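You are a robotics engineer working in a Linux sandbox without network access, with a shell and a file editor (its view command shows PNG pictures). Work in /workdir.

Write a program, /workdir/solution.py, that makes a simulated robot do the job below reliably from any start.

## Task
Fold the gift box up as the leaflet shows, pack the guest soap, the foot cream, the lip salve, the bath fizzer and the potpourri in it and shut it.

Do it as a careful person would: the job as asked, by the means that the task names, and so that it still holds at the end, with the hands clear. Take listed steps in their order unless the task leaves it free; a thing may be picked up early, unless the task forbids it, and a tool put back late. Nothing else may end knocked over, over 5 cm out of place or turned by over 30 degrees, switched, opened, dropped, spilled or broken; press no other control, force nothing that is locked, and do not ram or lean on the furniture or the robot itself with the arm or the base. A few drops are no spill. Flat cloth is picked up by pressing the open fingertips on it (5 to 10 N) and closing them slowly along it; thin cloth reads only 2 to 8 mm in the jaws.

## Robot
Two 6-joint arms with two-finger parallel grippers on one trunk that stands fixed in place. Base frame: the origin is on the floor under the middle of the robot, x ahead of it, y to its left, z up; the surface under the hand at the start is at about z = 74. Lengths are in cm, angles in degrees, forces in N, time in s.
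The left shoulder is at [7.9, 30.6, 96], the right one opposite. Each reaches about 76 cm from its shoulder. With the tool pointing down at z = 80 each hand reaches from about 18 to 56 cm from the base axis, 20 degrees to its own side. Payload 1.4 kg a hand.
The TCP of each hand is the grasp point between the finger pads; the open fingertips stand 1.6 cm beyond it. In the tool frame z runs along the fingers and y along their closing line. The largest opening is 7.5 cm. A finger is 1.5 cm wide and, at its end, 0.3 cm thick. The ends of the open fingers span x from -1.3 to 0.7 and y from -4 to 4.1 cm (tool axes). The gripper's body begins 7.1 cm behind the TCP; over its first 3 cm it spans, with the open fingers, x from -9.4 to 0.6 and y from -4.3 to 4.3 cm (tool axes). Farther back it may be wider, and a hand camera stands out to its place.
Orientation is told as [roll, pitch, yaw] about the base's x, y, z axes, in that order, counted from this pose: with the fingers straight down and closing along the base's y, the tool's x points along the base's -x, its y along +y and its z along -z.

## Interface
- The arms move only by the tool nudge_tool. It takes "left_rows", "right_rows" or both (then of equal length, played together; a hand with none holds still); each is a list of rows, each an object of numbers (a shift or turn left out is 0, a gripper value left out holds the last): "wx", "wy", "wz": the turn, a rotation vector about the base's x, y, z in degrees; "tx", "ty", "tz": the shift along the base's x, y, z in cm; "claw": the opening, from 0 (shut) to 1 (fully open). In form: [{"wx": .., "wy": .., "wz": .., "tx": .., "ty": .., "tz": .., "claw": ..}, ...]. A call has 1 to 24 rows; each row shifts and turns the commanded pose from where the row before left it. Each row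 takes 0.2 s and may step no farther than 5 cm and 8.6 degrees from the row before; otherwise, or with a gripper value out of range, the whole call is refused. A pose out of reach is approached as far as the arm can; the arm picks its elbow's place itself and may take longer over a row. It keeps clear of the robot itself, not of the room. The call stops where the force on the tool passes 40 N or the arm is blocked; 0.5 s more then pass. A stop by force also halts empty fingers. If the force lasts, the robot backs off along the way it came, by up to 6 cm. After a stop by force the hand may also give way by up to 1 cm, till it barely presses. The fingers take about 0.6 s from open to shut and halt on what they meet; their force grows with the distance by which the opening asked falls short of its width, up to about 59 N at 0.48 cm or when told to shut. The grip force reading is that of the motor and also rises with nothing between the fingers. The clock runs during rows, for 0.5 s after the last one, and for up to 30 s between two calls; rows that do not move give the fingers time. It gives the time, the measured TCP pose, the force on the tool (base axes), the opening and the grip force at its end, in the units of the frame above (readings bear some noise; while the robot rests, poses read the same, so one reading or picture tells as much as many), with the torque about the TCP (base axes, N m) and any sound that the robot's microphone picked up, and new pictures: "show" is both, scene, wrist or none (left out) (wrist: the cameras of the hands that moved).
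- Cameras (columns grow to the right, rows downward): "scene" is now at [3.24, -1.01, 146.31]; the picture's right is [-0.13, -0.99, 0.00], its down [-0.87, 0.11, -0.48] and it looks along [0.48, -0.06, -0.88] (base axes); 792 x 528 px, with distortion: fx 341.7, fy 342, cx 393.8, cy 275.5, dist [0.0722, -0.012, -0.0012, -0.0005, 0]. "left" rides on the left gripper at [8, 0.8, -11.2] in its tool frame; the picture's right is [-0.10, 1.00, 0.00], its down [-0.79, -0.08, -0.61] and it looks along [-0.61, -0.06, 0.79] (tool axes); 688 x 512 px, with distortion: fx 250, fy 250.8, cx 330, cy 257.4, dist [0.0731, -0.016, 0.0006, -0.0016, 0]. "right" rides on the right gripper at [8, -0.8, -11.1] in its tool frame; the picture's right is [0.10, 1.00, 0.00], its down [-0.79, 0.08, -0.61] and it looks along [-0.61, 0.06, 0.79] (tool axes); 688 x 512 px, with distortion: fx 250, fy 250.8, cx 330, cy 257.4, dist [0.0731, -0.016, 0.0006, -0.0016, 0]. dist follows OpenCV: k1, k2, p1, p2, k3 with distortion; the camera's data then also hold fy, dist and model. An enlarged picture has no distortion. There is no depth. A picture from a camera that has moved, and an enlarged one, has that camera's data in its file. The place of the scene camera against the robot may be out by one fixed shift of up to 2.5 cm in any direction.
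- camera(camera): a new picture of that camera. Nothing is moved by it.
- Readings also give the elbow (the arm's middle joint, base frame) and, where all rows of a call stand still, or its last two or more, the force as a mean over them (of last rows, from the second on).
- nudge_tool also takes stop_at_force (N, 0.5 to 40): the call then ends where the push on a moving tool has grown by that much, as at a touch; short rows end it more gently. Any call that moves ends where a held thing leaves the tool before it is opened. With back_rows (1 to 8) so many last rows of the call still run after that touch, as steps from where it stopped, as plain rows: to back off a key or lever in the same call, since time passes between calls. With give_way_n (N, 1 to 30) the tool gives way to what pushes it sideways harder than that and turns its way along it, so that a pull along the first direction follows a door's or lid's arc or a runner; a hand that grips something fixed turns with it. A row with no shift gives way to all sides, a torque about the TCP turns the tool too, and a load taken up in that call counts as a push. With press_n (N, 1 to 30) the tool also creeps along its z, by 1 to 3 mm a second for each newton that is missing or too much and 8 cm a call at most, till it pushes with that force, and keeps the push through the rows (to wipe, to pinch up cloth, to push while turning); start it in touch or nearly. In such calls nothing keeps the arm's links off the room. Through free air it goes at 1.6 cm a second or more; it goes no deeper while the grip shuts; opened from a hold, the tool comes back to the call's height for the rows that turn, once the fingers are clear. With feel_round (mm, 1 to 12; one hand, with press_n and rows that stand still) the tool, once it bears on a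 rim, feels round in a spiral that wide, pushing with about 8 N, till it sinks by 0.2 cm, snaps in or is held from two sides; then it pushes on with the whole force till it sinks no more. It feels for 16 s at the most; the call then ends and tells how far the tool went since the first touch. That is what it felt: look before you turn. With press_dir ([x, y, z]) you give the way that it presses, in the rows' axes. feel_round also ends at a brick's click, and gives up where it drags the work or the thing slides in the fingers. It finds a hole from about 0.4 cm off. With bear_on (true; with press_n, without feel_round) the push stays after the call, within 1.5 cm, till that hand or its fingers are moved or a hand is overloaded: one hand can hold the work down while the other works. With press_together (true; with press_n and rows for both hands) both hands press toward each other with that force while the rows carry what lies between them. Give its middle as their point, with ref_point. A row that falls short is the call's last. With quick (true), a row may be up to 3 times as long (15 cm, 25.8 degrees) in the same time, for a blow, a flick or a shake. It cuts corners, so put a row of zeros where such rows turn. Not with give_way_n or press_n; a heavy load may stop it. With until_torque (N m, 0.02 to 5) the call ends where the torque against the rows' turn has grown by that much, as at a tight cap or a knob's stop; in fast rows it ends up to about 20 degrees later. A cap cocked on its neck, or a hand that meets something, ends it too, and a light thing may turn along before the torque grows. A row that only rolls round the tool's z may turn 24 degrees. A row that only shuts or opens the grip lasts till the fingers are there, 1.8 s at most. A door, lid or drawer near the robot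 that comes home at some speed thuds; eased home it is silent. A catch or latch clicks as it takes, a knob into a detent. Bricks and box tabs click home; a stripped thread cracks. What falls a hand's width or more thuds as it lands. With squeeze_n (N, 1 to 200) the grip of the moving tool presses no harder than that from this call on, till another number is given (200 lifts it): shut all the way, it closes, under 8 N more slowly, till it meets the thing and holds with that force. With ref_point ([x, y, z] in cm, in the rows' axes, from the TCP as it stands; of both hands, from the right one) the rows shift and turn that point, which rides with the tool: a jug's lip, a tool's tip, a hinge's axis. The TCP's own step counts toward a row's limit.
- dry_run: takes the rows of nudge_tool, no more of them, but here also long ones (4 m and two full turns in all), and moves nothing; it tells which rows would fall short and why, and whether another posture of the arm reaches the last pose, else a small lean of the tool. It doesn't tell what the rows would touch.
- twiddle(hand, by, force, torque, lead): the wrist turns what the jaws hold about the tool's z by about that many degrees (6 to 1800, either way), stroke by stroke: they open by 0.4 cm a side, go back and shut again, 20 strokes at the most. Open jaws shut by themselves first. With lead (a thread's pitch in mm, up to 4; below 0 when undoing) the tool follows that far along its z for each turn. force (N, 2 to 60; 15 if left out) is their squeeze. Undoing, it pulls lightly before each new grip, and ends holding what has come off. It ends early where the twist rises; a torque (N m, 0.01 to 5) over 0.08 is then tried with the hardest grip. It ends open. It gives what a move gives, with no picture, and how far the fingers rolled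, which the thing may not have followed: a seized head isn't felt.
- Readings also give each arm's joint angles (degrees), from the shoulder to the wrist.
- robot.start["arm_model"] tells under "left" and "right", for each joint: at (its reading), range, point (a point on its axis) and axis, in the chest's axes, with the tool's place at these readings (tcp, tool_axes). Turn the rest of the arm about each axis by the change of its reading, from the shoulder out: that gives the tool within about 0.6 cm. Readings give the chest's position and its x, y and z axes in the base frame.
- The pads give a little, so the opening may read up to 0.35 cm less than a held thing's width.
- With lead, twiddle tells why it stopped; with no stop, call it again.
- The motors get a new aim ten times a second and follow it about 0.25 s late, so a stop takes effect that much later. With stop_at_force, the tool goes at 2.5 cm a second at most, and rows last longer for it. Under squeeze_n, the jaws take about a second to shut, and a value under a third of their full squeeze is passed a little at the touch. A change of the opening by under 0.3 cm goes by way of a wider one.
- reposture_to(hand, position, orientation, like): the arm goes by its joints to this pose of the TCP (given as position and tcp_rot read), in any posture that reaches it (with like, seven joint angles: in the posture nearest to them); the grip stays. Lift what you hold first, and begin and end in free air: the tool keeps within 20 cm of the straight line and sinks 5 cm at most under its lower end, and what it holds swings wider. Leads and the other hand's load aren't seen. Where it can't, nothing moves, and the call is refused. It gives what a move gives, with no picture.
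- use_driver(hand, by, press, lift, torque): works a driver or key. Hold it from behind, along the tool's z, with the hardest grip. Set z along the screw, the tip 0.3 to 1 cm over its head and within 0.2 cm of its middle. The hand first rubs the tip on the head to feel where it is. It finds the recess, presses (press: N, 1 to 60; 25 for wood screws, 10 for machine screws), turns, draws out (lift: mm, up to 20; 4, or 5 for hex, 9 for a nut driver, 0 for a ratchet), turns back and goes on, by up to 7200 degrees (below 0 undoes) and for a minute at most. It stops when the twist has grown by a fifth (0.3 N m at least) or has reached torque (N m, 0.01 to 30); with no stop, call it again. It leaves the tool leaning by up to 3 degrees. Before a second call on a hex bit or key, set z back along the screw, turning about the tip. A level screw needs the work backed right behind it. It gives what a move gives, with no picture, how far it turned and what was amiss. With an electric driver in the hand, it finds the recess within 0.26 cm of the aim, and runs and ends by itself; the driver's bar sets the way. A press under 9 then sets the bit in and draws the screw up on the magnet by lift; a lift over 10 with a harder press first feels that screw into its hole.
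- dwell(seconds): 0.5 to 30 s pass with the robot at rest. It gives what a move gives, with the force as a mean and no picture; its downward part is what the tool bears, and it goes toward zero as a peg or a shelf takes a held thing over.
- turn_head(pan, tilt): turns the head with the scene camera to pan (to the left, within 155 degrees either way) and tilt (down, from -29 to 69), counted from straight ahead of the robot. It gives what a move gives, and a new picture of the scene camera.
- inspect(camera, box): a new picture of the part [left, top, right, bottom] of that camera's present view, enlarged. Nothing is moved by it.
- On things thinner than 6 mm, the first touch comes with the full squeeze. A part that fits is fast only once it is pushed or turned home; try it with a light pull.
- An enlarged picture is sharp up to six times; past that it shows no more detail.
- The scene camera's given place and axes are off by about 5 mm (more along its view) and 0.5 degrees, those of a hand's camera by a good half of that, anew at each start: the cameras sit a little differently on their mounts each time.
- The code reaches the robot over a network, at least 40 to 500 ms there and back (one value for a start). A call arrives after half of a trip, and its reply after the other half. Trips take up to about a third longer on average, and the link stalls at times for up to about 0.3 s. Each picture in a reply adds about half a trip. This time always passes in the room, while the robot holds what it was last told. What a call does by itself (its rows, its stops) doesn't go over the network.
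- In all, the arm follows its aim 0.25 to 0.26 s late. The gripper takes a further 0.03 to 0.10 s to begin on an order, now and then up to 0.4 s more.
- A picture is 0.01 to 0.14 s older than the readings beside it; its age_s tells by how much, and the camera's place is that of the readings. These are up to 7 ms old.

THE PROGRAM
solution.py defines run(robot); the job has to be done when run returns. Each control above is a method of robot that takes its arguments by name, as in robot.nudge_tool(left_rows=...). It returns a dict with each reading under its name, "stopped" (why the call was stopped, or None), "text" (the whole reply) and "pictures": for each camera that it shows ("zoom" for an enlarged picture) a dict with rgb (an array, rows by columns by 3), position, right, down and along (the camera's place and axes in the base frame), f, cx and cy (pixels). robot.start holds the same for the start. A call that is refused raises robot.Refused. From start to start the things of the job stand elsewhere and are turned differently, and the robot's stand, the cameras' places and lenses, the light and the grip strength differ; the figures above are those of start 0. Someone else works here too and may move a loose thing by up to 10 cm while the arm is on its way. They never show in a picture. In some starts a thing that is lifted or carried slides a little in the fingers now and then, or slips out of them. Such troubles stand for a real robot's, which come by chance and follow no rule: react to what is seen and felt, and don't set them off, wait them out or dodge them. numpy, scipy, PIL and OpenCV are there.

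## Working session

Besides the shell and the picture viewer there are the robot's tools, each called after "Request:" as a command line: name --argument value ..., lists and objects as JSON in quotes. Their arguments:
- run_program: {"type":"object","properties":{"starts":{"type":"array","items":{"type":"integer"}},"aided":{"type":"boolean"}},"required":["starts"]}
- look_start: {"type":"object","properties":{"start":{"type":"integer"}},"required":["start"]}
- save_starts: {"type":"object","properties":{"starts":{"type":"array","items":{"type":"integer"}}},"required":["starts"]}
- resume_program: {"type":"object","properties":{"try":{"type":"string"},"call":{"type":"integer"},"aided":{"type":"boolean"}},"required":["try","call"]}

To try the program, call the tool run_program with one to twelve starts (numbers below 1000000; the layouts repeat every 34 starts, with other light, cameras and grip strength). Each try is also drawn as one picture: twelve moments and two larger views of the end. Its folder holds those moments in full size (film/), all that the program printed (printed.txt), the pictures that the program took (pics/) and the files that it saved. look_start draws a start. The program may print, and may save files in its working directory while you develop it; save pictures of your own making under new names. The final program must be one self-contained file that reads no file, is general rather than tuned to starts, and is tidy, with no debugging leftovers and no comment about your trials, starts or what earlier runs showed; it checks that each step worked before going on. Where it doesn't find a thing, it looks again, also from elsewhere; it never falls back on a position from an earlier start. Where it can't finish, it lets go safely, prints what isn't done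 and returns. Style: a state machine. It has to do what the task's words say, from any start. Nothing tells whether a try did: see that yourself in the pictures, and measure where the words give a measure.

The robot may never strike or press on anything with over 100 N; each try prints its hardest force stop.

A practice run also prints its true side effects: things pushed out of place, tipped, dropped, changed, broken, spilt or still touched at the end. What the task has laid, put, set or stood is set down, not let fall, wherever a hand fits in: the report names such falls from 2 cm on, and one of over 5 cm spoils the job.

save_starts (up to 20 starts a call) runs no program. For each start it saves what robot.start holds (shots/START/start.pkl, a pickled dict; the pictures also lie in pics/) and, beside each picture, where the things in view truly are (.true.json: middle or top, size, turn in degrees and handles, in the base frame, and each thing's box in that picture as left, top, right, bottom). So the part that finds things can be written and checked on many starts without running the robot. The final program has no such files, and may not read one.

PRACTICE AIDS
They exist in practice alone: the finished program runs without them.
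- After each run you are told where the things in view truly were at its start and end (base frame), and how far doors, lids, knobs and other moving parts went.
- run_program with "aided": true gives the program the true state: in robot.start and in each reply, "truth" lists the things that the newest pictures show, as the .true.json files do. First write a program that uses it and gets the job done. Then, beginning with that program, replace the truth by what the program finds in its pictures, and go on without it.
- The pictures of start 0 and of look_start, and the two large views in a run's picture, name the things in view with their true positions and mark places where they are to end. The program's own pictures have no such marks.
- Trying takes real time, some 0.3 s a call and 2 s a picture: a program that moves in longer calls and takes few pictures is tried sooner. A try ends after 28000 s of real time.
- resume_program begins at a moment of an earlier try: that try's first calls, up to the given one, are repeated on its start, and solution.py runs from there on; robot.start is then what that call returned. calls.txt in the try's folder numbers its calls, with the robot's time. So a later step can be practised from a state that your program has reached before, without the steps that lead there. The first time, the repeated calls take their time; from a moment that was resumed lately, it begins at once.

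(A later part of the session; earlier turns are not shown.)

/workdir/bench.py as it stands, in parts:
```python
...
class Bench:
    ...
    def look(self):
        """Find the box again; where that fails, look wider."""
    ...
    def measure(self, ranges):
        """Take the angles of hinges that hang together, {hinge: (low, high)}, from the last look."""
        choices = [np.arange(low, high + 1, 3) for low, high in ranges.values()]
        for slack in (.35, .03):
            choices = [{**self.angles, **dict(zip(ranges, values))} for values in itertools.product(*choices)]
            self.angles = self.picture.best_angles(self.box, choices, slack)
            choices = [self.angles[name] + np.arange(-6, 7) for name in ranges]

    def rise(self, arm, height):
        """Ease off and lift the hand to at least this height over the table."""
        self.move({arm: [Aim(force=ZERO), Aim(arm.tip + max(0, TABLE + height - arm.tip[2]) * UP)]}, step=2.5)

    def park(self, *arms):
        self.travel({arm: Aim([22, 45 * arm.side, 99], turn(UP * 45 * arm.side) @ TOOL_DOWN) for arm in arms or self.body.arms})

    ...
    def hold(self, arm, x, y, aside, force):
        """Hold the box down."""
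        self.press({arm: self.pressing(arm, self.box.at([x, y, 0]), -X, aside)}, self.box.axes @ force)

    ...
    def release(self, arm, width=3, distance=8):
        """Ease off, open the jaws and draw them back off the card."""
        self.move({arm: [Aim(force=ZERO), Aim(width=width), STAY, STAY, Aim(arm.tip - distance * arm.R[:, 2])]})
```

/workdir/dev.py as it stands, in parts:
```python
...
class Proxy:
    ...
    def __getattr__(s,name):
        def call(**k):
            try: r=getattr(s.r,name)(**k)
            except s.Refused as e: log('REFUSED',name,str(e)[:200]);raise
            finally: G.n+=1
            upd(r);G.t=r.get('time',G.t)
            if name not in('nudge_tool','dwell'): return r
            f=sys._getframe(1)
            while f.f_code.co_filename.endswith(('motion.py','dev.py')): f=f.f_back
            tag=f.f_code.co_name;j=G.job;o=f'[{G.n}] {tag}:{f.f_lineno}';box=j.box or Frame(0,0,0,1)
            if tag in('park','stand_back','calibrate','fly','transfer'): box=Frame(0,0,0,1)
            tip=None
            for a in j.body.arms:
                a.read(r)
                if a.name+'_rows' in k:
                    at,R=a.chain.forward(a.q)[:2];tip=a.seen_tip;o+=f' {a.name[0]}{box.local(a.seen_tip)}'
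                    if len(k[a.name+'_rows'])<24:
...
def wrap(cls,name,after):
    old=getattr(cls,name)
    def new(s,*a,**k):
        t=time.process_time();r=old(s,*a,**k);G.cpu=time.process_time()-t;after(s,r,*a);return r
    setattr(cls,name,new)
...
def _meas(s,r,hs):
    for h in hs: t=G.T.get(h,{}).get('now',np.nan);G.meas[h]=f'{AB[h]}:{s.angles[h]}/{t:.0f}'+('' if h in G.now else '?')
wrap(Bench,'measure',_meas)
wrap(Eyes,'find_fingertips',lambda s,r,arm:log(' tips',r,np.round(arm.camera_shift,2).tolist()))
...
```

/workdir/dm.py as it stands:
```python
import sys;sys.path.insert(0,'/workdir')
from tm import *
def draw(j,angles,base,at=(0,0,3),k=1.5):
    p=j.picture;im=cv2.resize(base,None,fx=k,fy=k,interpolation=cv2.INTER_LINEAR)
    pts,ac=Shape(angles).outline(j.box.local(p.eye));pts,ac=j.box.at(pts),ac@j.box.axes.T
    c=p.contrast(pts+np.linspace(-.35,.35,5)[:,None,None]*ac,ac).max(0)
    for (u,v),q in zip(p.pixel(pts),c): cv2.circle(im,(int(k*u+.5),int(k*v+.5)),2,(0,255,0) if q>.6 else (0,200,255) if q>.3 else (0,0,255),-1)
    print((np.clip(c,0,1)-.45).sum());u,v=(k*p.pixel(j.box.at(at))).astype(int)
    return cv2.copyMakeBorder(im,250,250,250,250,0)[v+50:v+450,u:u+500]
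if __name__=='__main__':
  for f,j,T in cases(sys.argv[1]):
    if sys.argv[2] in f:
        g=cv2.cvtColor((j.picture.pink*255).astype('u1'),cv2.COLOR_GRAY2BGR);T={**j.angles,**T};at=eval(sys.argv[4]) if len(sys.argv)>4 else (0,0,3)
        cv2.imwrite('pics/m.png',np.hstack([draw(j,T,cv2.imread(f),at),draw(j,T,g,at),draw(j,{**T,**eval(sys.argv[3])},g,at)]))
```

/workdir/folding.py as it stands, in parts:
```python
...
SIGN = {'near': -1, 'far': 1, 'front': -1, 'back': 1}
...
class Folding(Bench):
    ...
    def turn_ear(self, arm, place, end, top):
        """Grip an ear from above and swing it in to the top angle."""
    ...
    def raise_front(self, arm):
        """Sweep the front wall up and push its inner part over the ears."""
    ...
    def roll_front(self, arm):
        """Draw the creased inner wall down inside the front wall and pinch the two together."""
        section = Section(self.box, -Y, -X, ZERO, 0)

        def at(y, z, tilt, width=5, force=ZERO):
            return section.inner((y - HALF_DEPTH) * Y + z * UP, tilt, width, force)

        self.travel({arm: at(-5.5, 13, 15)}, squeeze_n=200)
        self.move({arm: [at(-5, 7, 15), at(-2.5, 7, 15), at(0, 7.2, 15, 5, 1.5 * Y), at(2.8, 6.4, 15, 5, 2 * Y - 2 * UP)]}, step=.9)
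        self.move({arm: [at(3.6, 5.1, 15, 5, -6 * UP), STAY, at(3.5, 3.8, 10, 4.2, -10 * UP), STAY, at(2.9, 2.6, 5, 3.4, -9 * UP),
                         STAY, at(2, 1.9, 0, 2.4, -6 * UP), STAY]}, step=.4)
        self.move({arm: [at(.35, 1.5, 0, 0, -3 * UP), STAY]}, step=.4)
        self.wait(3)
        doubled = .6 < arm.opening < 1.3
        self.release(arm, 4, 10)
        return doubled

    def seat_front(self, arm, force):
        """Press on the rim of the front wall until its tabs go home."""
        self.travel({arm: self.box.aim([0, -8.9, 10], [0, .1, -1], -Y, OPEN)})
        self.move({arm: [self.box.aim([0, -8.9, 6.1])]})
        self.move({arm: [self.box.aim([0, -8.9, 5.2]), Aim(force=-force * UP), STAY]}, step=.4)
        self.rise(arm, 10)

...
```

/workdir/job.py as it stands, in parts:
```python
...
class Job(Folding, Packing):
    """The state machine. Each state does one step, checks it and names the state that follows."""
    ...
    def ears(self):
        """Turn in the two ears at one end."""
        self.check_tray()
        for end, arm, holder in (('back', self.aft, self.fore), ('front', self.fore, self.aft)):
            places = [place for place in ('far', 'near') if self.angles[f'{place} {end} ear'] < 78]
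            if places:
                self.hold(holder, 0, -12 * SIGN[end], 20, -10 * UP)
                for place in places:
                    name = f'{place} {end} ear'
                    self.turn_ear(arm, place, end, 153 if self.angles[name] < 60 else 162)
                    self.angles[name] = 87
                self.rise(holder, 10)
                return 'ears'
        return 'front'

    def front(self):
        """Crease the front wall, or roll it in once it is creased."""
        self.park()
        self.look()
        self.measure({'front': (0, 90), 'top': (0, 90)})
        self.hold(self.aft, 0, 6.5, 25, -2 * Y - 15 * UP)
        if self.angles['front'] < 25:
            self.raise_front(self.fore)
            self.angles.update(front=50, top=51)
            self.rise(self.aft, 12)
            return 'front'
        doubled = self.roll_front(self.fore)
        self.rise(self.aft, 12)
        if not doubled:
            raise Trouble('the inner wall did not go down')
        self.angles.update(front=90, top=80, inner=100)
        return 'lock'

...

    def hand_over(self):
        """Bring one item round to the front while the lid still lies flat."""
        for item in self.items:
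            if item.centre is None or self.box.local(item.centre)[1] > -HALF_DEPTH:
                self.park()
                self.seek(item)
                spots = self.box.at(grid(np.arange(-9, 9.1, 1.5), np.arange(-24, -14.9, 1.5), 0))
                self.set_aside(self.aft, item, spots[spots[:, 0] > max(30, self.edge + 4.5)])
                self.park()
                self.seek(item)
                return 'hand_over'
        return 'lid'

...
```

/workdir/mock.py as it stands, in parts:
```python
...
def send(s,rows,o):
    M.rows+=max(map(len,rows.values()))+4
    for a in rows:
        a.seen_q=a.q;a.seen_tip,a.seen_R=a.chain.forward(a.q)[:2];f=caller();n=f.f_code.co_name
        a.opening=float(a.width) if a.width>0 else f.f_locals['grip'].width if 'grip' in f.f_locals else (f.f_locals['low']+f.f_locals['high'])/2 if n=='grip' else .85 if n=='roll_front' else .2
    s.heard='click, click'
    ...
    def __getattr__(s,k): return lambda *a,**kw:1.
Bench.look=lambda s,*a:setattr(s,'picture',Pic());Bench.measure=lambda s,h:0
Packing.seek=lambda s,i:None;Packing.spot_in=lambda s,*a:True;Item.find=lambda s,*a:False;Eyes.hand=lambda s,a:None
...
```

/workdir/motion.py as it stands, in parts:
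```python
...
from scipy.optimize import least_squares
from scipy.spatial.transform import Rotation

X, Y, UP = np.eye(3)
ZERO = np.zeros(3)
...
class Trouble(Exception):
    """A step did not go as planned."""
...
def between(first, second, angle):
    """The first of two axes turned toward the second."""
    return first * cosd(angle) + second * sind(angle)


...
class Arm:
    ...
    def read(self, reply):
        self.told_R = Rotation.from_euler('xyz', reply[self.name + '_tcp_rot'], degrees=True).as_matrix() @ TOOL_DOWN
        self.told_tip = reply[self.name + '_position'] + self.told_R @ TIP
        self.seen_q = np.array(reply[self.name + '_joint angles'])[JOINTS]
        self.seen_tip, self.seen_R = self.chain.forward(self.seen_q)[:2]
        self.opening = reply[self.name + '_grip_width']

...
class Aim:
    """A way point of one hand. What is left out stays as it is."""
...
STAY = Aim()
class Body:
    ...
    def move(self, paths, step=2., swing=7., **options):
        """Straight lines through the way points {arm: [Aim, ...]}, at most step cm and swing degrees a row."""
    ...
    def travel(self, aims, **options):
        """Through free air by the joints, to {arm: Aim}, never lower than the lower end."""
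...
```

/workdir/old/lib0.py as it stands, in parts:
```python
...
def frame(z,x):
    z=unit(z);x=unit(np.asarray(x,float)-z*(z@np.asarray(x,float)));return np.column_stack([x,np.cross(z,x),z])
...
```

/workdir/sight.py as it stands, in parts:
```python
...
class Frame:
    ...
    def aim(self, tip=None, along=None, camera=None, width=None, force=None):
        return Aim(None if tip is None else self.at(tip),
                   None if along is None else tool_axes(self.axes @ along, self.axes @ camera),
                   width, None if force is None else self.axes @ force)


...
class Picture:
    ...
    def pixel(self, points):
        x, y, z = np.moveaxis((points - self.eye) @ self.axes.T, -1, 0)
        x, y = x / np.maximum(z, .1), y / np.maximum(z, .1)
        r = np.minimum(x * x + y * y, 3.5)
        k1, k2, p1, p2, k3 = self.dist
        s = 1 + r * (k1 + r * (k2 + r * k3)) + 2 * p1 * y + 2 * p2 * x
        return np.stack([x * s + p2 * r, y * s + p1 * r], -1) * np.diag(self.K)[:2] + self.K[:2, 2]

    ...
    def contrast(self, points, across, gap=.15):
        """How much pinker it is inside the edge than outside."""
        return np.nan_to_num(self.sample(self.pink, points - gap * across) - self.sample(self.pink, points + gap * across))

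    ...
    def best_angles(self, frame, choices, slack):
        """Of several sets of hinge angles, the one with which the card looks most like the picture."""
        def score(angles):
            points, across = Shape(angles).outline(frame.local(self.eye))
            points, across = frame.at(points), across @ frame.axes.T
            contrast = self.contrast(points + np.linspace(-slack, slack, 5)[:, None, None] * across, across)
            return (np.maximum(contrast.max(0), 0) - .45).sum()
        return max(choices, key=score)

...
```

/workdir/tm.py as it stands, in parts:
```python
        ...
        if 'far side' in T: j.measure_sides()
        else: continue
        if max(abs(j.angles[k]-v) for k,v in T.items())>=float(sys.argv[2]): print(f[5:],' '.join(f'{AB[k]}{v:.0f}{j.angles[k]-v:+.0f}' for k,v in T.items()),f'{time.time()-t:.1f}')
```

View /workdir/pics/m.png

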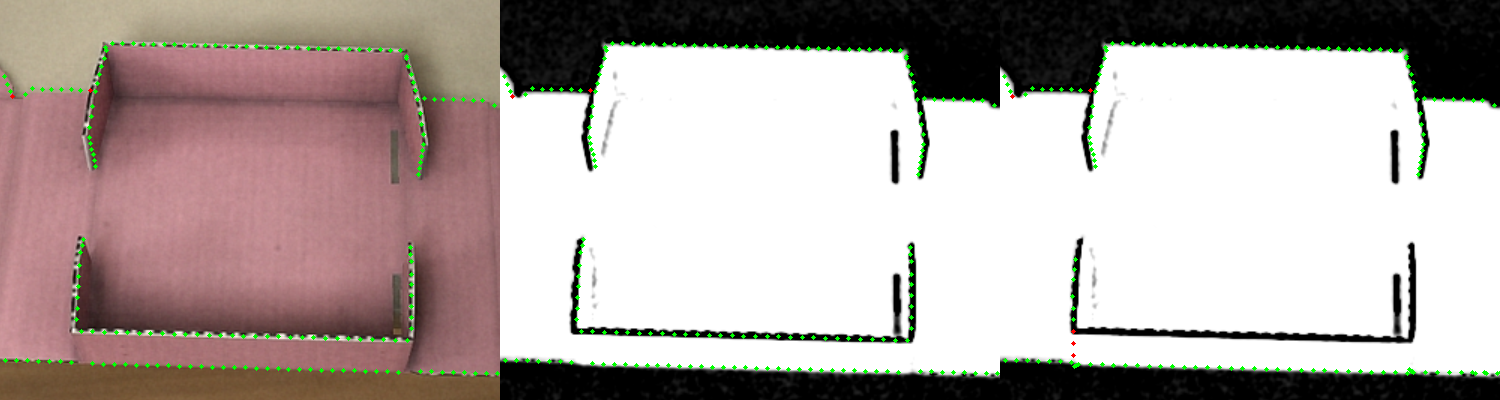

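```bash
cd /workdir && python3 - <<'E'
s=open('sight.py').read()
s=s.replace("""            return (np.maximum(contrast.max(0), 0) - .45).sum()
""","""            pixels = self.pixel(points) * np.linalg.norm(frame.centre - self.eye) / self.K[0, 0]
            crowding = np.maximum(0, 1 - cdist(pixels, pixels) / 1.2).sum(1)
            return ((np.maximum(contrast.max(0), 0) - .35) / crowding).sum()
""")
open('sight.py','w').write(s)
s=open('motion.py').read()
s=s.replace("from scipy.spatial.transform","from scipy.spatial.distance import cdist\nfrom scipy.spatial.transform")
open('motion.py','w').write(s)
s=open('folding.py').read()
old=s[s.index("        self.move({arm: [at(.35, 1.5, 0, 0, -3 * UP), STAY]}, step=.4)"):s.index("    def seat_front")]
new='''        self.pinch_front(arm)

    def pinch_front(self, arm):
        """Hold the two layers of the front wall lightly together and stroke them down, so that the tabs drop in."""
        def at(z, tilt, width=None, force=None):
            return self.box.aim([0, -8.85, z], between(-UP, Y, tilt), -X, width, force)

        self.move({arm: [at(2.6, 0, 1.4, ZERO), Aim(width=0)] + 5 * [STAY]}, step=.4, squeeze_n=14)
        doubled = .6 < arm.opening < 1.4
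        for tilt in (0, 5, -5):
            if doubled and self.body.heard.count('click') < 2:
                self.move({arm: [at(2.2, tilt, force=-10 * UP), STAY, STAY, Aim(force=ZERO), STAY]}, swing=2)
        self.release(arm, 4, 10)
        if not doubled:
            raise Trouble('the inner wall did not go down')

'''
s=s.replace(old,new)
open('folding.py','w').write(s)
s=open('job.py').read()
old=s[s.index("    def front(self):"):s.index("    def hand_over")]
new='''    def check_front(self):
        self.park()
        self.look()
        if self.angles['inner'] > 80 and self.picture.best_angles(self.box, [self.angles, {**self.angles, **SPRUNG}], .5) is self.angles:
            return
        self.measure({'front': (0, 90), 'top': (0, 90)})
        self.measure({'inner': (0, 110)})

    def front(self):
        """Crease the front wall, or roll it in once it is creased."""
        self.check_front()
        self.hold(self.aft, 0, 6.5, 25, -2 * Y - 15 * UP)
        self.body.heard = ''
        if self.angles['front'] < 25:
            self.raise_front(self.fore)
            self.angles.update(front=50, top=45, inner=10)
        else:
            self.roll_front(self.fore)
            self.angles.update(front=90, top=80, inner=100)
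        self.rise(self.aft, 12)
        return 'lock' if self.angles['front'] > 80 else 'front'

    def lock(self):
        """See that the tabs of the inner wall are in their slots; each clicks."""
        self.check_front()
        if self.angles['front'] < 80:
            return 'front'
        if self.body.heard.count('click') < 2:
            self.seat_front(self.fore, 13)
        if self.body.heard.count('click') >= 2:
            return 'hand_over'
        self.travel({self.fore: self.box.aim([0, -8.85, 9], -UP, -X, 4)})
        self.move({self.fore: [self.box.aim([0, -8.85, 2.6])]})
        self.pinch_front(self.fore)
        return 'lock'

'''
s=s.replace(old,new)
s=s.replace("""        if self.angles['inner'] > 80 and self.picture.best_angles(self.box, [self.angles, {**self.angles, **SPRUNG}], .5) is self.angles:
            return
        self.measure({'front': (0, 90), 'top': (0, 90)})
        self.measure({'inner': (0, 110)})
""","""        self.measure_front()
""").replace("    def check_front(self):","""    def measure_front(self):
        stages = [(0, 0, 0), (90, 80, 100), *itertools.product(range(15, 70, 6), range(10, 70, 12), (5, 20, 60))]
        stages = [{**self.angles, 'front': front, 'top': top, 'inner': inner} for front, top, inner in stages]
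        self.angles = self.picture.best_angles(self.box, stages, .5)

    def check_front(self):""")
open('job.py','w').write(s)
s=open('tm.py').read()
s=s.replace("        else: continue","        elif 'front' in T: j.measure_front()\n        else: continue")
open('tm.py','w').write(s)
s=open('dev.py').read()
s=s.replace("wrap(Bench,'measure',_meas)","wrap(Bench,'measure',_meas);wrap(Job,'measure_front',lambda s,r:_meas(s,r,('front','top','inner')))")
open('dev.py','w').write(s)
s=open('mock.py').read()
s=s.replace("Bench.measure=lambda s,h:0","Bench.measure=lambda s,h:0;Job.measure_front=lambda s:0")
open('mock.py','w').write(s)
E
python3 tm.py 055 4;  python3 tm.py 054 4; sed -n '/=== near_side/,/=== front/p' runs/055_start0/log.txt | cut -c1-170 | grep -E "press|turn_ear:12[13]|release.*e=|push_over:10[24]|GAP|MEAS"; sh lg.sh 055 GAP
```

```text
055_start0/pics/290_zoom.png Ns88-3 Nfe89+4 Nbe89+0 Fs85+3 Ffe82+0 Fbe80-2 4.2
055_start0/pics/320_zoom.png fw-0+0 top17-17 1.0
055_start0/pics/348_zoom.png fw50-5 top42+4 1.0
055_start4/pics/323_zoom.png fw51-12 top36+22 0.9
055_start7/pics/318_zoom.png fw9-9 top-1+1 0.8
055_start7/pics/346_zoom.png fw51+0 top56-10 0.9
[99] catch:43 r[-11.5 -4.5 6.9] e[0.1 0.1 0.4] F[-2 -1 1] w7.51 GAP2.0
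MEAS Ns:75/77?
MEAS Ns:75/76? Nfe:-2/-1 Nbe:1/-0 Fs:79/77? Ffe:-2/-1? Fbe:-1/-1?
[160] push_over:102 r[-5.9 -4.1 2.4] e[0.2 -0.1 0.4] F[-10 -2 15] w0.00 Ns=143 Nfe=-16 Nbe=-16
[162] push_over:104 Ns=147 Nfe=-29 Nbe=-29
MEAS Ns:86/87? Nfe:-13/-13 Nbe:-12/-13 Fs:79/77? Ffe:-2/-1? Fbe:-1/-1?
[171] press:73 r[-1. -6.3 0.3] e[-0. -0.3 0.1] F[0 -1 18] w0.00 box[37.2 2.8 -2.]
[174] push_over:102 l[6.1 4.5 2.] e[-0. 0.5 -0.1] F[11 -1 12] w0.00 Fs=140 Ffe=-10 Fbe=-10
[176] push_over:104 box[37.1 2.8 -2.] Fs=143 Ffe=-18 Fbe=-18
MEAS Ns:86/87? Nfe:-14/-13 Nbe:-12/-13 Fs:86/85? Ffe:-6/-6? Fbe:-6/-6?
MEAS Ns:86/87? Nfe:-14/-13 Nbe:-12/-13 Fs:86/85? Ffe:-6/-6? Fbe:-5/-6?
[194] turn_ear:121 l[5.3 6.4 2.6] e[-1.6 0.9 -0.3] r[1 2 -7] F[-4 4 1] w0.24 box[36.4 2.8 2.] Fs=86 Fbe=139
[197] turn_ear:123 l[3.8 9.2 2.8] e[-1.1 0.4 -0.1] F[1 0 1] w0.19 Fbe=86
[199] release:113 l[4.7 8.9 9.8] e[-0.3 0.1 -0.1] F[0 1 -3] w2.51 Fbe=80
[207] turn_ear:121 l[-7.9 4.9 3.6] e[-0.6 -1.2 0.7] F[3 -9 4] w0.19 box[36.3 3.1 2.] Nbe=155 fw=-2 top=2
[210] turn_ear:123 l[-5.5 8.5 3.5] e[0.1 -0.3 0.6] F[3 -2 4] w0.19 Nbe=96
[212] release:113 l[-6. 9. 9.9] e[-0.3 0.2 0.] F[0 1 -2] w2.51 Ns=88 Nbe=89
MEAS Ns:86/88? Nfe:-13/-12 Nbe:87/89 Fs:87/85? Ffe:-6/-6? Fbe:78/80?
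[218] press:71 l[-0.2 12. 8.2] e[-0.2 0. -0.] F[-1 1 2] w0.00 Fs=85
[227] turn_ear:121 r[5.9 -5.8 2.7] e[-1. -0.3 -0.2] r[-1 1 6] F[5 2 -1] w0.24 box[35.8 3. -1.] Fs=88 Ffe=142
[230] turn_ear:123 r[4. -9. 2.9] e[-1. -0.2 0.] F[-2 -1 -1] w0.19 box[35.8 2.9 -1.] Ffe=87
[232] release:113 r[4.7 -8.7 9.9] e[-0.2 0.1 -0.] F[-1 0 -4] w2.51 Fs=85 Ffe=82
[240] turn_ear:121 r[-8. -5.5 3.2] e[-0.7 0.6 0.3] F[0 6 0] w0.22 box[35.7 2.5 -1.] Ns=90 Nfe=155
[243] turn_ear:123 r[-5.8 -8.8 3.2] e[-0.2 0. 0.3] F[6 5 -1] w0.19 box[35.8 2.4 0.] Nfe=92
[245] release:113 r[-5.6 -8.7 9.8] e[0.1 0.2 -0.1] F[-2 0 -3] w2.51 Ns=88 Nfe=89
MEAS Ns:86/88? Nfe:93/89? Nbe:89/89 Fs:87/85? Ffe:98/82? Fbe:78/80?
== 055_start0
[99] catch:43 r[-11.5 -4.5 6.9] e[0.1 0.1 0.4] F[-2 -1 1] w7.51 GAP2.0
== 055_start4
== 055_start6
[116] catch:43 r[-11.4 -4.4 6.9] e[0.2 0.1 0.4] F[-3 -4 1] w7.52 GAP3.5
== 055_start7
```

```bash
cd /workdir && python3 - <<'E'
s=open('job.py').read()
s=s.replace("self.turn_ear(arm, place, end, 153 if self.angles[name] < 60 else 162)","self.turn_ear(arm, place, end, 156 + 5 * SIGN[place] + 7 * (self.angles[name] > 60))")
s=s.replace("ear'] < 78]","ear'] < 77]")
open('job.py','w').write(s)
s=open('mock.py').read()
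s=s.replace("n=='roll_front'","n=='pinch_front'")
open('mock.py','w').write(s)
E
python3 mock.py q 1 | cut -c1-300
```

```text
1 done t=615 {'turn_wing:228 deg': 18, 'turn_wing:230 deg': 9, 'turn_wing:232 deg': 4, 'leave_lid:277 deg': 11, 'grip:107 deg': 11, 'turn_flap:246 deg': 4, 'release:113 TRUNK': (18, 25)}
  gaps near_s.catchr:54=5.8body-cam far_si.catchl:54=5.7fore-j5 far_si.parkr:59=7.6body-body square.push_overr:102=5.4body-body square.risel:56=6.3cam-body square.parkl:59=7.7body-body square.push_overl:105=4.6body-body square.riser:56=4.3body-body ears.turn_earl:121=7.3cam-body ears.turn_earr:121=7
```

Request:
run_program --starts '[1,2,4,7]' --aided true

```text
start 1: the program ran to its end; ended at 711 s after 356 calls; force stops 0; side effects: none; picture: runs/056_start1/film.png
truly, at the start (base frame, cm): gift box middle [37.3, 1.4, 74.1], turned 5.0 degrees; guest soap middle [28.0, -28.6, 75.0], turned 35.0 degrees; gift box inside top [37.3, 1.6, 74.3], turned 5.0 degrees; foot cream middle [46.4, -26.6, 75.0], turned -51.0 degrees; lip salve middle [44.1, -41.9, 74.8], turned 8.0 degrees; bath fizzer middle [41.1, 45.9, 75.0], turned -169.0 degrees; potpourri middle [58.6, 37.3, 75.0], turned 101.0 degrees; gift box lid flap middle [34.3, 35.0, 74.1], turned to 0.0 degrees (shut 90.0, open 0.0); gift box lid middle [35.3, 24.3, 74.1], turned to 0.0 degrees (shut 90.0, open 0.0); gift box right lid wing middle [45.4, 25.5, 74.1], turned to 0.0 degrees (shut 90.0, open 0.0); gift box left lid wing middle [25.1, 23.7, 74.1], turned to 0.0 degrees (shut 90.0, open 0.0); gift box inner wall middle [38.8, -15.9, 74.1], turned to 0.0 degrees (shut 90.0, open 0.0); gift box back wall middle [36.2, 13.1, 74.1], turned to -0.0 degrees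 (shut 90.0, open 0.0); gift box left front ear middle [27.1, -11.2, 74.1], turned to -0.0 degrees (shut 90.0, open 0.0); gift box wall top middle [38.5, -13.1, 74.1], turned to -0.0 degrees (shut 90.0, open 0.0); gift box right back ear middle [47.4, 14.1, 74.1], turned to 0.0 degrees (shut 90.0, open 0.0)
truly, at the end (base frame, cm): gift box middle [37.1, 0.9, 74.1], turned -1.0 degrees; guest soap middle [29.3, -36.5, 75.0], turned -15.0 degrees; gift box inside top [37.1, 1.0, 74.3], turned -1.0 degrees; foot cream middle [50.1, -36.6, 75.0], turned -30.0 degrees; lip salve middle [44.1, -41.9, 74.8], turned 8.0 degrees; bath fizzer middle [41.1, 45.9, 75.0], turned -169.0 degrees; potpourri middle [58.6, 37.3, 75.0], turned 101.0 degrees; gift box lid flap middle [37.6, 34.5, 74.2], turned to 0.2 degrees (shut 90.0, open 0.0); gift box left lid wing middle [27.3, 24.3, 74.2], turned to 1.0 degrees (shut 90.0, open 0.0); gift box lid middle [37.5, 23.8, 74.2], turned to -0.0 degrees (shut 90.0, open 0.0); gift box right lid wing middle [47.7, 24.0, 74.2], turned to 1.0 degrees (shut 90.0, open 0.0); gift box left back ear middle [31.4, 9.9, 76.8], turned to 88.3 degrees (shut 90.0, open 0.0); gift box wall top middle [36.9, -11.4, 78.4], turned to 55.9 degrees (shut 90.0, open 0.0); gift box back wall middle [37.3, 12.6, 74.2], turned to 0.0 degrees (shut 90.0, open 0.0); gift box inner wall middle [37.0, -9.1, 79.9], turned to 46.4 degrees (shut 90.0, open 0.0)
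truly, parts that move: gift box lid flap turns from 90 (shut) to 0 (open) degrees: 0 at the start, 0 to 0.3 on the way, 0.2 at the end; gift box lid turns from 90 (shut) to 0 (open) degrees: 0 at the start, -1.2 to 2.3 on the way, -0 at the end; gift box right lid wing turns from 90 (shut) to 0 (open) degrees: 0 at the start, 0 to 2.8 on the way, 1 at the end; gift box left lid wing turns from 90 (shut) to 0 (open) degrees: 0 at the start, 0 to 1.4 on the way, 1 at the end; gift box inner wall turns from 90 (shut) to 0 (open) degrees: 0 at the start, 0 to 86.4 on the way, 46.4 at the end; gift box back wall turns from 90 (shut) to 0 (open) degrees: -0 at the start, -2.7 to 7.8 on the way, 0 at the end; gift box left front ear turns from 90 (shut) to 0 (open) degrees: -0 at the start, -28.8 to 151.4 on the way, 87.3 at the end; gift box wall top turns from 90 (shut) to 0 (open) degrees: -0 at the start, -0 to 96.9 on the way, 55.9 at the end
front: the inner wall did not go down
front: the inner wall did not go down
front: the inner wall did not go down

start 2: the program ran to its end; ended at 739 s after 398 calls; force stops 0; side effects: none; picture: runs/056_start2/film.png
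truly, at the start (base frame, cm): gift box middle [45.3, -1.1, 74.1], turned 28.0 degrees; guest soap middle [55.8, -38.1, 75.0], turned -134.0 degrees; gift box inside top [45.2, -0.9, 74.3], turned 28.0 degrees; foot cream middle [34.6, -32.4, 75.0], turned -4.0 degrees; lip salve middle [58.0, -28.0, 74.8], turned 119.0 degrees; bath fizzer middle [37.7, 39.4, 75.0], turned -123.0 degrees; potpourri middle [54.7, 33.8, 75.0], turned -62.0 degrees; gift box left side middle [35.4, -6.4, 74.1], turned to 0.0 degrees (shut 90.0, open 0.0); gift box left back ear middle [29.9, 3.9, 74.1], turned to 0.0 degrees (shut 90.0, open 0.0); gift box left front ear middle [41.0, -16.7, 74.1], turned to -0.0 degrees (shut 90.0, open 0.0); gift box left lid wing middle [25.4, 14.6, 74.1], turned to 0.0 degrees (shut 90.0, open 0.0); gift box back wall middle [39.8, 9.3, 74.1], turned to -0.0 degrees (shut 90.0, open 0.0); gift box lid middle [34.5, 19.1, 74.1], turned to 0.0 degrees (shut 90.0, open 0.0); gift box front wall middle [50.8, -11.4, 74.1], turned to -0.0 degrees (shut 90.0, open 0.0); gift box wall top middle [52.2, -14.0, 74.1], turned to -0.0 degrees (shut 90.0, open 0.0); gift box lid flap middle [29.4, 28.6, 74.1], turned to 0.0 degrees (shut 90.0, open 0.0)
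truly, at the end (base frame, cm): gift box middle [37.8, 2.3, 74.1], turned -5.0 degrees; guest soap middle [55.8, -38.1, 75.0], turned -134.0 degrees; gift box inside top [37.8, 2.4, 74.3], turned -5.0 degrees; foot cream middle [34.6, -32.4, 75.0], turned -4.0 degrees; lip salve middle [46.5, -36.6, 74.8], turned 103.0 degrees; bath fizzer middle [37.3, 47.4, 75.0], turned -108.0 degrees; potpourri middle [52.9, 47.4, 75.0], turned -60.0 degrees; gift box left lid wing middle [29.5, 26.3, 74.2], turned to 1.0 degrees (shut 90.0, open 0.0); gift box lid flap middle [40.5, 35.8, 74.2], turned to 0.2 degrees (shut 90.0, open 0.0); gift box lid middle [39.7, 25.1, 74.2], turned to -0.1 degrees (shut 90.0, open 0.0); gift box left back ear middle [32.7, 11.6, 76.8], turned to 88.1 degrees (shut 90.0, open 0.0); gift box right lid wing middle [49.8, 24.6, 74.2], turned to 1.0 degrees (shut 90.0, open 0.0); gift box back wall middle [38.7, 14.0, 74.2], turned to 0.1 degrees (shut 90.0, open 0.0); gift box wall top middle [36.8, -10.0, 78.4], turned to 56.2 degrees (shut 90.0, open 0.0)
truly, parts that move: gift box left side turns from 90 (shut) to 0 (open) degrees: 0 at the start, 0 to 148.1 on the way, 88.4 at the end; gift box left back ear turns from 90 (shut) to 0 (open) degrees: 0 at the start, -33.1 to 154.2 on the way, 88.1 at the end; gift box left front ear turns from 90 (shut) to 0 (open) degrees: -0 at the start, -33.2 to 152.2 on the way, 87.4 at the end; gift box left lid wing turns from 90 (shut) to 0 (open) degrees: 0 at the start, 0 to 1.4 on the way, 1 at the end; gift box back wall turns from 90 (shut) to 0 (open) degrees: -0 at the start, -1.8 to 8 on the way, 0.1 at the end; gift box lid turns from 90 (shut) to 0 (open) degrees: 0 at the start, -0.8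 to 0.7 on the way, -0.1 at the end; gift box front wall turns from 90 (shut) to 0 (open) degrees: -0 at the start, -0.5 to 90.5 on the way, 50.7 at the end; gift box wall top turns from 90 (shut) to 0 (open) degrees: -0 at the start, -0 to 96.8 on the way, 56.2 at the end
front: the inner wall did not go down
front: the inner wall did not go down
front: the inner wall did not go down

start 4: the program ran to its end; ended at 640 s after 339 calls; force stops 0; side effects: gift is still touched; picture: runs/056_start4/film.png
truly, at the start (base frame, cm): gift box middle [50.1, -7.8, 74.1], turned -24.0 degrees; guest soap middle [41.4, -42.3, 75.0], turned -79.0 degrees; gift box inside top [50.2, -7.6, 74.3], turned -24.0 degrees; foot cream middle [51.8, -36.8, 75.0], turned 77.0 degrees; lip salve middle [43.4, -34.9, 74.8], turned 161.0 degrees; bath fizzer middle [33.9, 13.2, 75.0], turned 168.0 degrees; potpourri middle [37.2, 20.2, 75.0], turned 87.0 degrees; gift box inner wall middle [42.9, -23.7, 74.1], turned to 0.0 degrees (shut 90.0, open 0.0); gift box wall top middle [44.1, -21.1, 74.1], turned to -0.0 degrees (shut 90.0, open 0.0); gift box left front ear middle [35.0, -13.8, 74.1], turned to -0.0 degrees (shut 90.0, open 0.0); gift box front wall middle [45.3, -18.5, 74.1], turned to -0.0 degrees (shut 90.0, open 0.0); gift box left side middle [39.9, -3.1, 74.1], turned to 0.0 degrees (shut 90.0, open 0.0); gift box left back ear middle [44.8, 7.5, 74.1], turned to 0.0 degrees (shut 90.0, open 0.0); gift box right front ear middle [55.4, -23.1, 74.1], turned to -0.0 degrees (shut 90.0, open 0.0); gift box left lid wing middle [50.5, 17.6, 74.1], turned to 0.0 degrees (shut 90.0, open 0.0); gift box back wall middle [55.0, 2.9, 74.1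], turned to -0.0 degrees (shut 90.0, open 0.0)
truly, at the end (base frame, cm): gift box middle [27.3, -41.2, 82.4], turned -44.0 degrees; gift box inside top [27.4, -41.0, 82.4], turned -44.0 degrees; foot cream middle [51.8, -36.8, 75.0], turned 77.0 degrees; bath fizzer middle [46.1, 48.2, 75.0], turned -131.0 degrees; potpourri middle [37.4, 48.3, 75.0], turned 120.0 degrees; gift box inner wall middle [21.7, -46.7, 92.7], turned to 60.0 degrees (shut 90.0, open 0.0); gift box wall top middle [20.1, -48.4, 91.4], turned to 29.1 degrees (shut 90.0, open 0.0); gift box front wall middle [20.8, -47.8, 88.7], turned to 42.2 degrees (shut 90.0, open 0.0); gift box left front ear middle [18.2, -42.0, 88.5], turned to 88.3 degrees (shut 90.0, open 0.0); gift box right front ear middle [26.6, -50.3, 88.9], turned to 84.3 degrees (shut 90.0, open 0.0); gift box left side middle [21.8, -34.3, 84.6], turned to 88.1 degrees (shut 90.0, open 0.0); gift box right side middle [34.4, -46.6, 84.8], turned to 85.5 degrees (shut 90.0, open 0.0); gift box left back ear middle [29.5, -30.5, 80.9], turned to 86.8 degrees (shut 90.0, open 0.0); gift box right back ear middle [38.5, -38.5, 80.9], turned to 76.6 degrees (shut 90.0, open 0.0); gift box back wall middle [34.9, -33.5, 78.0], turned to 13.9 degrees (shut 90.0, open 0.0); gift box lid middle [42.6, -25.6, 76.1], turned to 2.6 degrees (shut 90.0, open 0.0)
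truly, parts that move: gift box inner wall turns from 90 (shut) to 0 (open) degrees: 0 at the start, 0 to 96.4 on the way, 60 at the end; gift box wall top turns from 90 (shut) to 0 (open) degrees: -0 at the start, -0 to 97.6 on the way, 29.1 at the end; gift box left front ear turns from 90 (shut) to 0 (open) degrees: -0 at the start, -32.9 to 153.5 on the way, 88.3 at the end; gift box front wall turns from 90 (shut) to 0 (open) degrees: -0 at the start, -0.2 to 90.5 on the way, 42.2 at the end; gift box left side turns from 90 (shut) to 0 (open) degrees: 0 at the start, -0.1 to 148 on the way, 88.1 at the end; gift box left back ear turns from 90 (shut) to 0 (open) degrees: 0 at the start, -32.8 to 152.6 on the way, 86.8 at the end; gift box right front ear turns from 90 (shut) to 0 (open) degrees: -0 at the start, -23.7 to 145.5 on the way, 84.3 at the end; gift box left lid wing turns from 90 (shut) to 0 (open) degrees: 0 at the start, 0 to 0.2 on the way, 0 at the end
front: the inner wall did not go down
front: stopped in row 16 (right hand): the held thing left the tool; the commanded pose is now the measured one
front: the box is not to be seen

start 7: the program ran to its end; ended at 627 s after 352 calls; force stops 0; side effects: none; picture: runs/056_start7/film.png
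truly, at the start (base frame, cm): gift box middle [36.7, 12.2, 74.1], turned -160.0 degrees; guest soap middle [29.0, -30.3, 75.0], turned 86.0 degrees; gift box inside top [36.8, 12.0, 74.3], turned -160.0 degrees; foot cream middle [38.2, -39.5, 75.0], turned 28.0 degrees; lip salve middle [60.8, -30.4, 74.8], turned 6.0 degrees; bath fizzer middle [37.7, 38.4, 75.0], turned 51.0 degrees; potpourri middle [51.9, 36.1, 75.0], turned -179.0 degrees; gift box right side middle [26.2, 8.3, 74.1], turned to 0.0 degrees (shut 90.0, open 0.0); gift box right front ear middle [22.2, 19.4, 74.1], turned to -0.0 degrees (shut 90.0, open 0.0); gift box front wall middle [32.7, 23.2, 74.1], turned to -0.0 degrees (shut 90.0, open 0.0); gift box wall top middle [31.8, 25.9, 74.1], turned to -0.0 degrees (shut 90.0, open 0.0); gift box right back ear middle [30.2, -2.6, 74.1], turned to 0.0 degrees (shut 90.0, open 0.0); gift box back wall middle [40.7, 1.1, 74.1], turned to -0.0 degrees (shut 90.0, open 0.0); gift box inner wall middle [30.8, 28.6, 74.1], turned to 0.0 degrees (shut 90.0, open 0.0); gift box left side middle [47.3, 16.0, 74.1], turned to 0.0 degrees (shut 90.0, open 0.0); gift box left front ear middle [43.3, 27.0, 74.1], turned to -0.0 degrees (shut 90.0, open 0.0)
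truly, at the end (base frame, cm): gift box middle [37.6, -1.9, 74.1], turned -177.0 degrees; guest soap middle [29.4, -48.2, 75.0], turned 60.0 degrees; gift box inside top [37.7, -2.1, 74.3], turned -177.0 degrees; foot cream middle [39.7, -49.6, 75.0], turned -30.0 degrees; lip salve middle [60.8, -30.4, 74.8], turned 6.0 degrees; bath fizzer middle [37.7, 38.4, 75.0], turned 51.0 degrees; potpourri middle [51.9, 36.1, 75.0], turned -179.0 degrees; gift box lid flap middle [39.7, -35.5, 74.2], turned to 0.1 degrees (shut 90.0, open 0.0); gift box right lid wing middle [28.9, -25.7, 74.2], turned to 1.1 degrees (shut 90.0, open 0.0); gift box lid middle [39.0, -24.8, 74.2], turned to -0.0 degrees (shut 90.0, open 0.0); gift box right back ear middle [32.3, -11.2, 76.8], turned to 87.2 degrees (shut 90.0, open 0.0); gift box inner wall middle [36.9, 10.6, 78.6], turned to 52.4 degrees (shut 90.0, open 0.0); gift box wall top middle [36.8, 12.1, 76.3], turned to 53.6 degrees (shut 90.0, open 0.0); gift box left lid wing middle [49.2, -24.5, 74.2], turned to 1.0 degrees (shut 90.0, open 0.0); gift box back wall middle [38.3, -13.6, 74.2], turned to 0.0 degrees (shut 90.0, open 0.0)
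truly, parts that move: gift box right side turns from 90 (shut) to 0 (open) degrees: 0 at the start, 0 to 148.5 on the way, 87.2 at the end; gift box right front ear turns from 90 (shut) to 0 (open) degrees: -0 at the start, -34.6 to 154.4 on the way, 88.4 at the end; gift box front wall turns from 90 (shut) to 0 (open) degrees: -0 at the start, -0.1 to 90.5 on the way, 21 at the end; gift box wall top turns from 90 (shut) to 0 (open) degrees: -0 at the start, -0 to 97.7 on the way, 53.6 at the end; gift box right back ear turns from 90 (shut) to 0 (open) degrees: 0 at the start, -34.6 to 153 on the way, 87.2 at the end; gift box back wall turns from 90 (shut) to 0 (open) degrees: -0 at the start, -2 to 7.9 on the way, 0 at the end; gift box inner wall turns from 90 (shut) to 0 (open) degrees: 0 at the start, 0 to 98.5 on the way, 52.4 at the end; gift box left side turns from 90 (shut) to 0 (open) degrees: 0 at the start, 0 to 142.9 on the way, 85.3 at the end
front: the inner wall did not go down
front: the inner wall did not go down
front: the inner wall did not go down
```

```bash
cd /workdir; for s in 1 2 4 7; do echo == $s; sed -n '/=== front/,$p' runs/056_start$s/log.txt | grep -E "raise_front:14[02]|roll_front:15[34]|pinch|release|MEAS|!!|park|rise" | cut -c1-150 | head -17; done
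```

```text
== 1
MEAS fw:0/1? top:0/1 in:0/-0
[275] raise_front:140 r[0.7 -2.3 4.9] e[0.7 1. -0.3] F[3 2 6] w3.94 Nfe=89 fw=84 top=86 in=21
[278] raise_front:142 r[0.1 -11.7 12.9] e[0.1 0. -0.1] F[-2 0 -3] w3.96 Nfe=87 fw=47 top=52 in=9
[280] rise:56 l[-0.1 6.3 12.1] e[-0.1 -0.2 0.1] F[0 0 -3] w0.00 box[35.9 1.1 0.] Ffe=83
MEAS fw:45/46? top:10/51 in:60/9
[289] roll_front:153 r[0.4 -8.6 5.7] e[0.4 0.2 -0.] F[-4 -4 2] w4.96 Nfe=90 fw=89 top=68 in=10
[291] roll_front:154 r[-0. -8. 1.6] e[-0. 0.4 -0.3] F[-3 -3 5] w2.44 box[36.3 1. 0.] Ns=90 top=97 in=61
[293] pinch_front:163 r[0. -8.3 2.1] e[0. 0.6 -0.5] F[1 4 -3] w2.32 box[36.3 1. 0.]t1 in=63
[295] release:113 r[0.1 -8.8 12.5] e[0.1 0. -0.1] F[2 2 -1] w4.00 box[36.3 1. 0.] top=87 in=36
[297] release:113 r[0.2 -8.9 17.4] e[0.2 -0.1 -0.2] F[-2 -1 -2] w6.00 top=84
[299] rise:56 r[0.1 -9. 17.5] e[0.1 -0.1 -0.1] F[0 0 -3] w6.00 top=82
[301] release:113 l[-0.6 8.5 4.7] e[-0.3 -0.4 0.1] F[3 -2 -2] w2.00 Ns=88 Fs=86 Fbe=73 fw=50 top=56 in=34
[303] rise:56 l[-0.6 8.6 14.2] e[-0.2 -0.3 0.2] F[-2 1 -3] w2.00 Nfe=87 Ffe=84
MEAS fw:45/50? top:34/56 in:60/34
[314] roll_front:153 r[0.4 -8.8 6.1] e[0.4 -0. 0.4] F[-5 -6 3] w5.02 fw=72 top=62
[316] roll_front:154 r[0.4 -9.6 5.3] e[0.4 -1.2 3.4] F[1 -5 24] w2.32 box[36.7 1. -1.] Ns=90 Nfe=97 fw=62 top=68 in=50
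[318] pinch_front:163 r[0.5 -8.9 5.5] e[0.5 -0.1 2.9] F[0 -2 12] w0.00 Nfe=94 top=71 in=46
== 2
MEAS fw:0/0? top:0/1 in:0/0
[291] raise_front:140 r[-0.2 -3.4 3.6] e[-0.2 -0. -1.7] F[3 2 1] w4.00
[294] raise_front:142 r[-0.1 -11.5 13.] e[-0.1 0.2 0.] F[-1 1 -3] w4.00
[296] rise:56 l[-0.2 6.1 11.9] e[-0.2 -0.4 -0.1] F[-1 -1 -4] w0.00 box[36. 2.7 -2.] Ns=88 Fbe=84
MEAS fw:0/0? top:0/-0 in:0/-0
[317] raise_front:140 r[0.5 -2.7 4.4] e[0.5 0.7 -0.8] F[3 3 4] w4.03 top=91
[320] raise_front:142 r[0. -11.7 13.] e[0. -0. 0.] F[0 0 -2] w4.03 Nfe=88 fw=51 top=55 in=5
[322] rise:56 l[-0.2 6.2 12.1] e[-0.2 -0.3 0.1] F[-3 1 -3] w0.00 Ffe=86 Fbe=84
MEAS fw:45/51? top:46/55 in:20/5
[331] roll_front:153 r[0.2 -8.4 5.7] e[0.2 0.4 -0.] F[-4 -5 2] w5.02 Nfe=89 fw=88 top=71
[333] roll_front:154 r[-0. -8.1 1.4] e[-0. 0.2 -0.5] F[-2 -2 2] w2.39 box[37. 2.5 -4.] Ns=90 Fbe=94 top=97 in=62
[335] pinch_front:163 r[0.1 -8.2 2.1] e[0.1 0.6 -0.5] F[4 4 -4] w2.29 box[37. 2.5 -4.]t2 bw=2
[337] release:113 r[-0.2 -8.8 12.5] e[-0.2 0. -0.1] F[-4 -4 -2] w3.97 box[37. 2.5 -4.] top=95 in=43
[339] release:113 r[-0.1 -8.9 17.5] e[-0.1 -0. -0.1] F[-4 -2 -3] w5.98 top=93 in=41
[343] release:113 l[-0.8 8.4 4.6] e[-0.3 -0.4 -0.] F[4 -2 -2] w2.01 box[37.1 2.5 -4.] Ns=88 Fs=86 Fbe=83 fw=51 top=56 in=34 bw=0
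[345] rise:56 l[-0.6 8.5 14.1] e[-0.1 -0.3 0.1] F[2 -1 -2] w2.01 Nfe=88 Ffe=86
MEAS fw:57/51? top:22/56 in:60/34?
== 4
MEAS fw:0/0? top:0/0 in:0/-0
[277] raise_front:140 r[0.4 -3.2 4.5] e[0.4 0.2 -0.7] F[2 1 5] w4.00 top=96
[280] raise_front:142 r[-0.1 -11.8 12.6] e[-0.1 -0.1 -0.4] F[0 1 -2] w4.00 Ns=88 Fs=90 Nfe=88 fw=52 top=56 in=4
[282] rise:56 l[-0.3 6.4 12.1] e[-0.3 -0.1 0.1] F[-1 1 -2] w0.00 Ffe=84 Fbe=86
MEAS fw:51/52? top:10/56 in:60/4
[291] roll_front:153 r[0.2 -8.6 5.7] e[0.2 0.2 -0.] F[-5 -6 2] w4.99 fw=90 top=70 in=6
[293] roll_front:154 r[-0.3 -8.1 1.2] e[-0.3 0.2 -0.7] F[-3 -2 3] w2.50 Ns=90 top=97 in=63
[295] pinch_front:163 r[-0.2 -8.2 1.7] e[-0.2 0.6 -0.9] F[4 5 -4] w2.41 box[37.1 1.8 0.]t1 Fbe=87 in=65
[297] release:113 r[-0.1 -9. 12.3] e[-0.1 -0.1 -0.3] F[-1 0 -3] w4.00 box[37.1 1.8 0.] Ns=88 fw=52 top=57 in=35
[299] release:113 r[-0.1 -9. 17.3] e[-0.1 -0.1 -0.3] F[-2 -1 -2] w6.01
[303] release:113 l[-0.8 8.9 4.7] e[-0.4 0.1 0.1] F[3 -2 -2] w2.00 Fs=86 Fbe=85
[305] rise:56 l[-0.6 9. 14.3] e[-0.3 0.1 0.3] F[-1 -1 -4] w2.00 Ffe=85
MEAS fw:63/52? top:22/57 in:60/35
[316] roll_front:153 r[0.2 -8.3 5.7] e[0.2 0.5 -0.1] F[-4 -4 1] w5.01 fw=70 top=66 in=37
[318] roll_front:154 r[-0.7 -8.3 0.7] e[-0.7 0.1 -1.2] F[0 1 0] w2.42 box[37.5 1.5 0.] Ns=91 fw=88 in=96 !!['stopped in row 16 (right hand): the held 
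[320] release:113 r[-0.4 -8.9 5.8] e[0.2 -0.6 0.2] F[-4 -3 0] w4.67 box[37.8 0.9 0.]t8 Ns=88 Ffe=87 fw=66 top=14 in=79 bw=8
[322] rise:56 r[-0.2 -8.3 13.5] e[0.3 0. -0.5] F[-1 1 -5] w4.65 box[37.9 0.7 1.]t33 Ffe=84 fw=33 top=18 bw=30
== 7
MEAS fw:0/0? top:0/1 in:0/0
[271] raise_front:140 l[0.4 -2.8 4.9] e[0.4 0.5 -0.3] F[1 1 6] w3.99 Ffe=96 top=82 in=19
[274] raise_front:142 l[-0.1 -11.7 12.9] e[-0.1 -0. -0.1] F[-1 -1 -2] w4.00 Fs=90 Nfe=88 fw=51 top=50 in=7
[276] rise:56 r[-0.2 6.4 12.] e[-0.2 -0.1 0.] F[1 2 -3] w0.00 Ffe=83 Fbe=85
MEAS fw:51/51? top:10/50 in:60/7
[285] roll_front:153 l[0.2 -8.7 5.7] e[0.2 0.1 -0.] F[-5 -5 2] w4.99 box[36.7 -2.1 2.] fw=90 top=65
[287] roll_front:154 l[-0.2 -8.1 1.6] e[-0.2 0.3 -0.3] F[-4 -4 5] w2.43 box[36.7 -2. 2.] top=98 in=60
[289] pinch_front:163 l[-0.1 -8.4 1.9] e[-0.1 0.4 -0.7] F[3 4 -3] w2.26 box[36.7 -2. 2.]t1 in=63
[291] release:113 l[-0. -9. 12.5] e[-0. -0.1 -0.1] F[-3 -1 -2] w3.96 box[36.7 -2. 2.] fw=52 top=56 in=33
[293] release:113 l[-0. -9.1 17.4] e[-0. -0.2 -0.2] F[-1 -1 -2] w5.96
[297] release:113 r[-0.8 8.6 4.7] e[-0.4 -0.3 0.1] F[3 -1 -1] w2.00 box[36.6 -2.1 2.] Fs=85
[299] rise:56 r[-0.6 8.7 14.1] e[-0.2 -0.1 0.1] F[-3 -1 -2] w2.00 Ffe=84
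MEAS fw:57/52? top:58/56 in:20/33
[310] roll_front:153 l[0.2 -8.4 5.7] e[0.2 0.4 -0.] F[-5 -4 2] w4.97 fw=71 top=64 in=35
[312] roll_front:154 l[0.3 -9.3 5.1] e[0.3 -0.9 3.2] F[-1 -7 21] w2.81 Ns=92 Nfe=97 fw=72 top=23 in=98
[314] pinch_front:163 l[0.3 -9.3 5.2] e[0.3 -0.5 2.6] F[5 2 12] w2.72 top=40 in=82
[316] release:113 l[0.1 -9.2 12.5] e[0.1 -0.4 -0.1] F[-1 0 -2] w4.01 Ns=89 Nfe=88 fw=52 top=54 in=53
```

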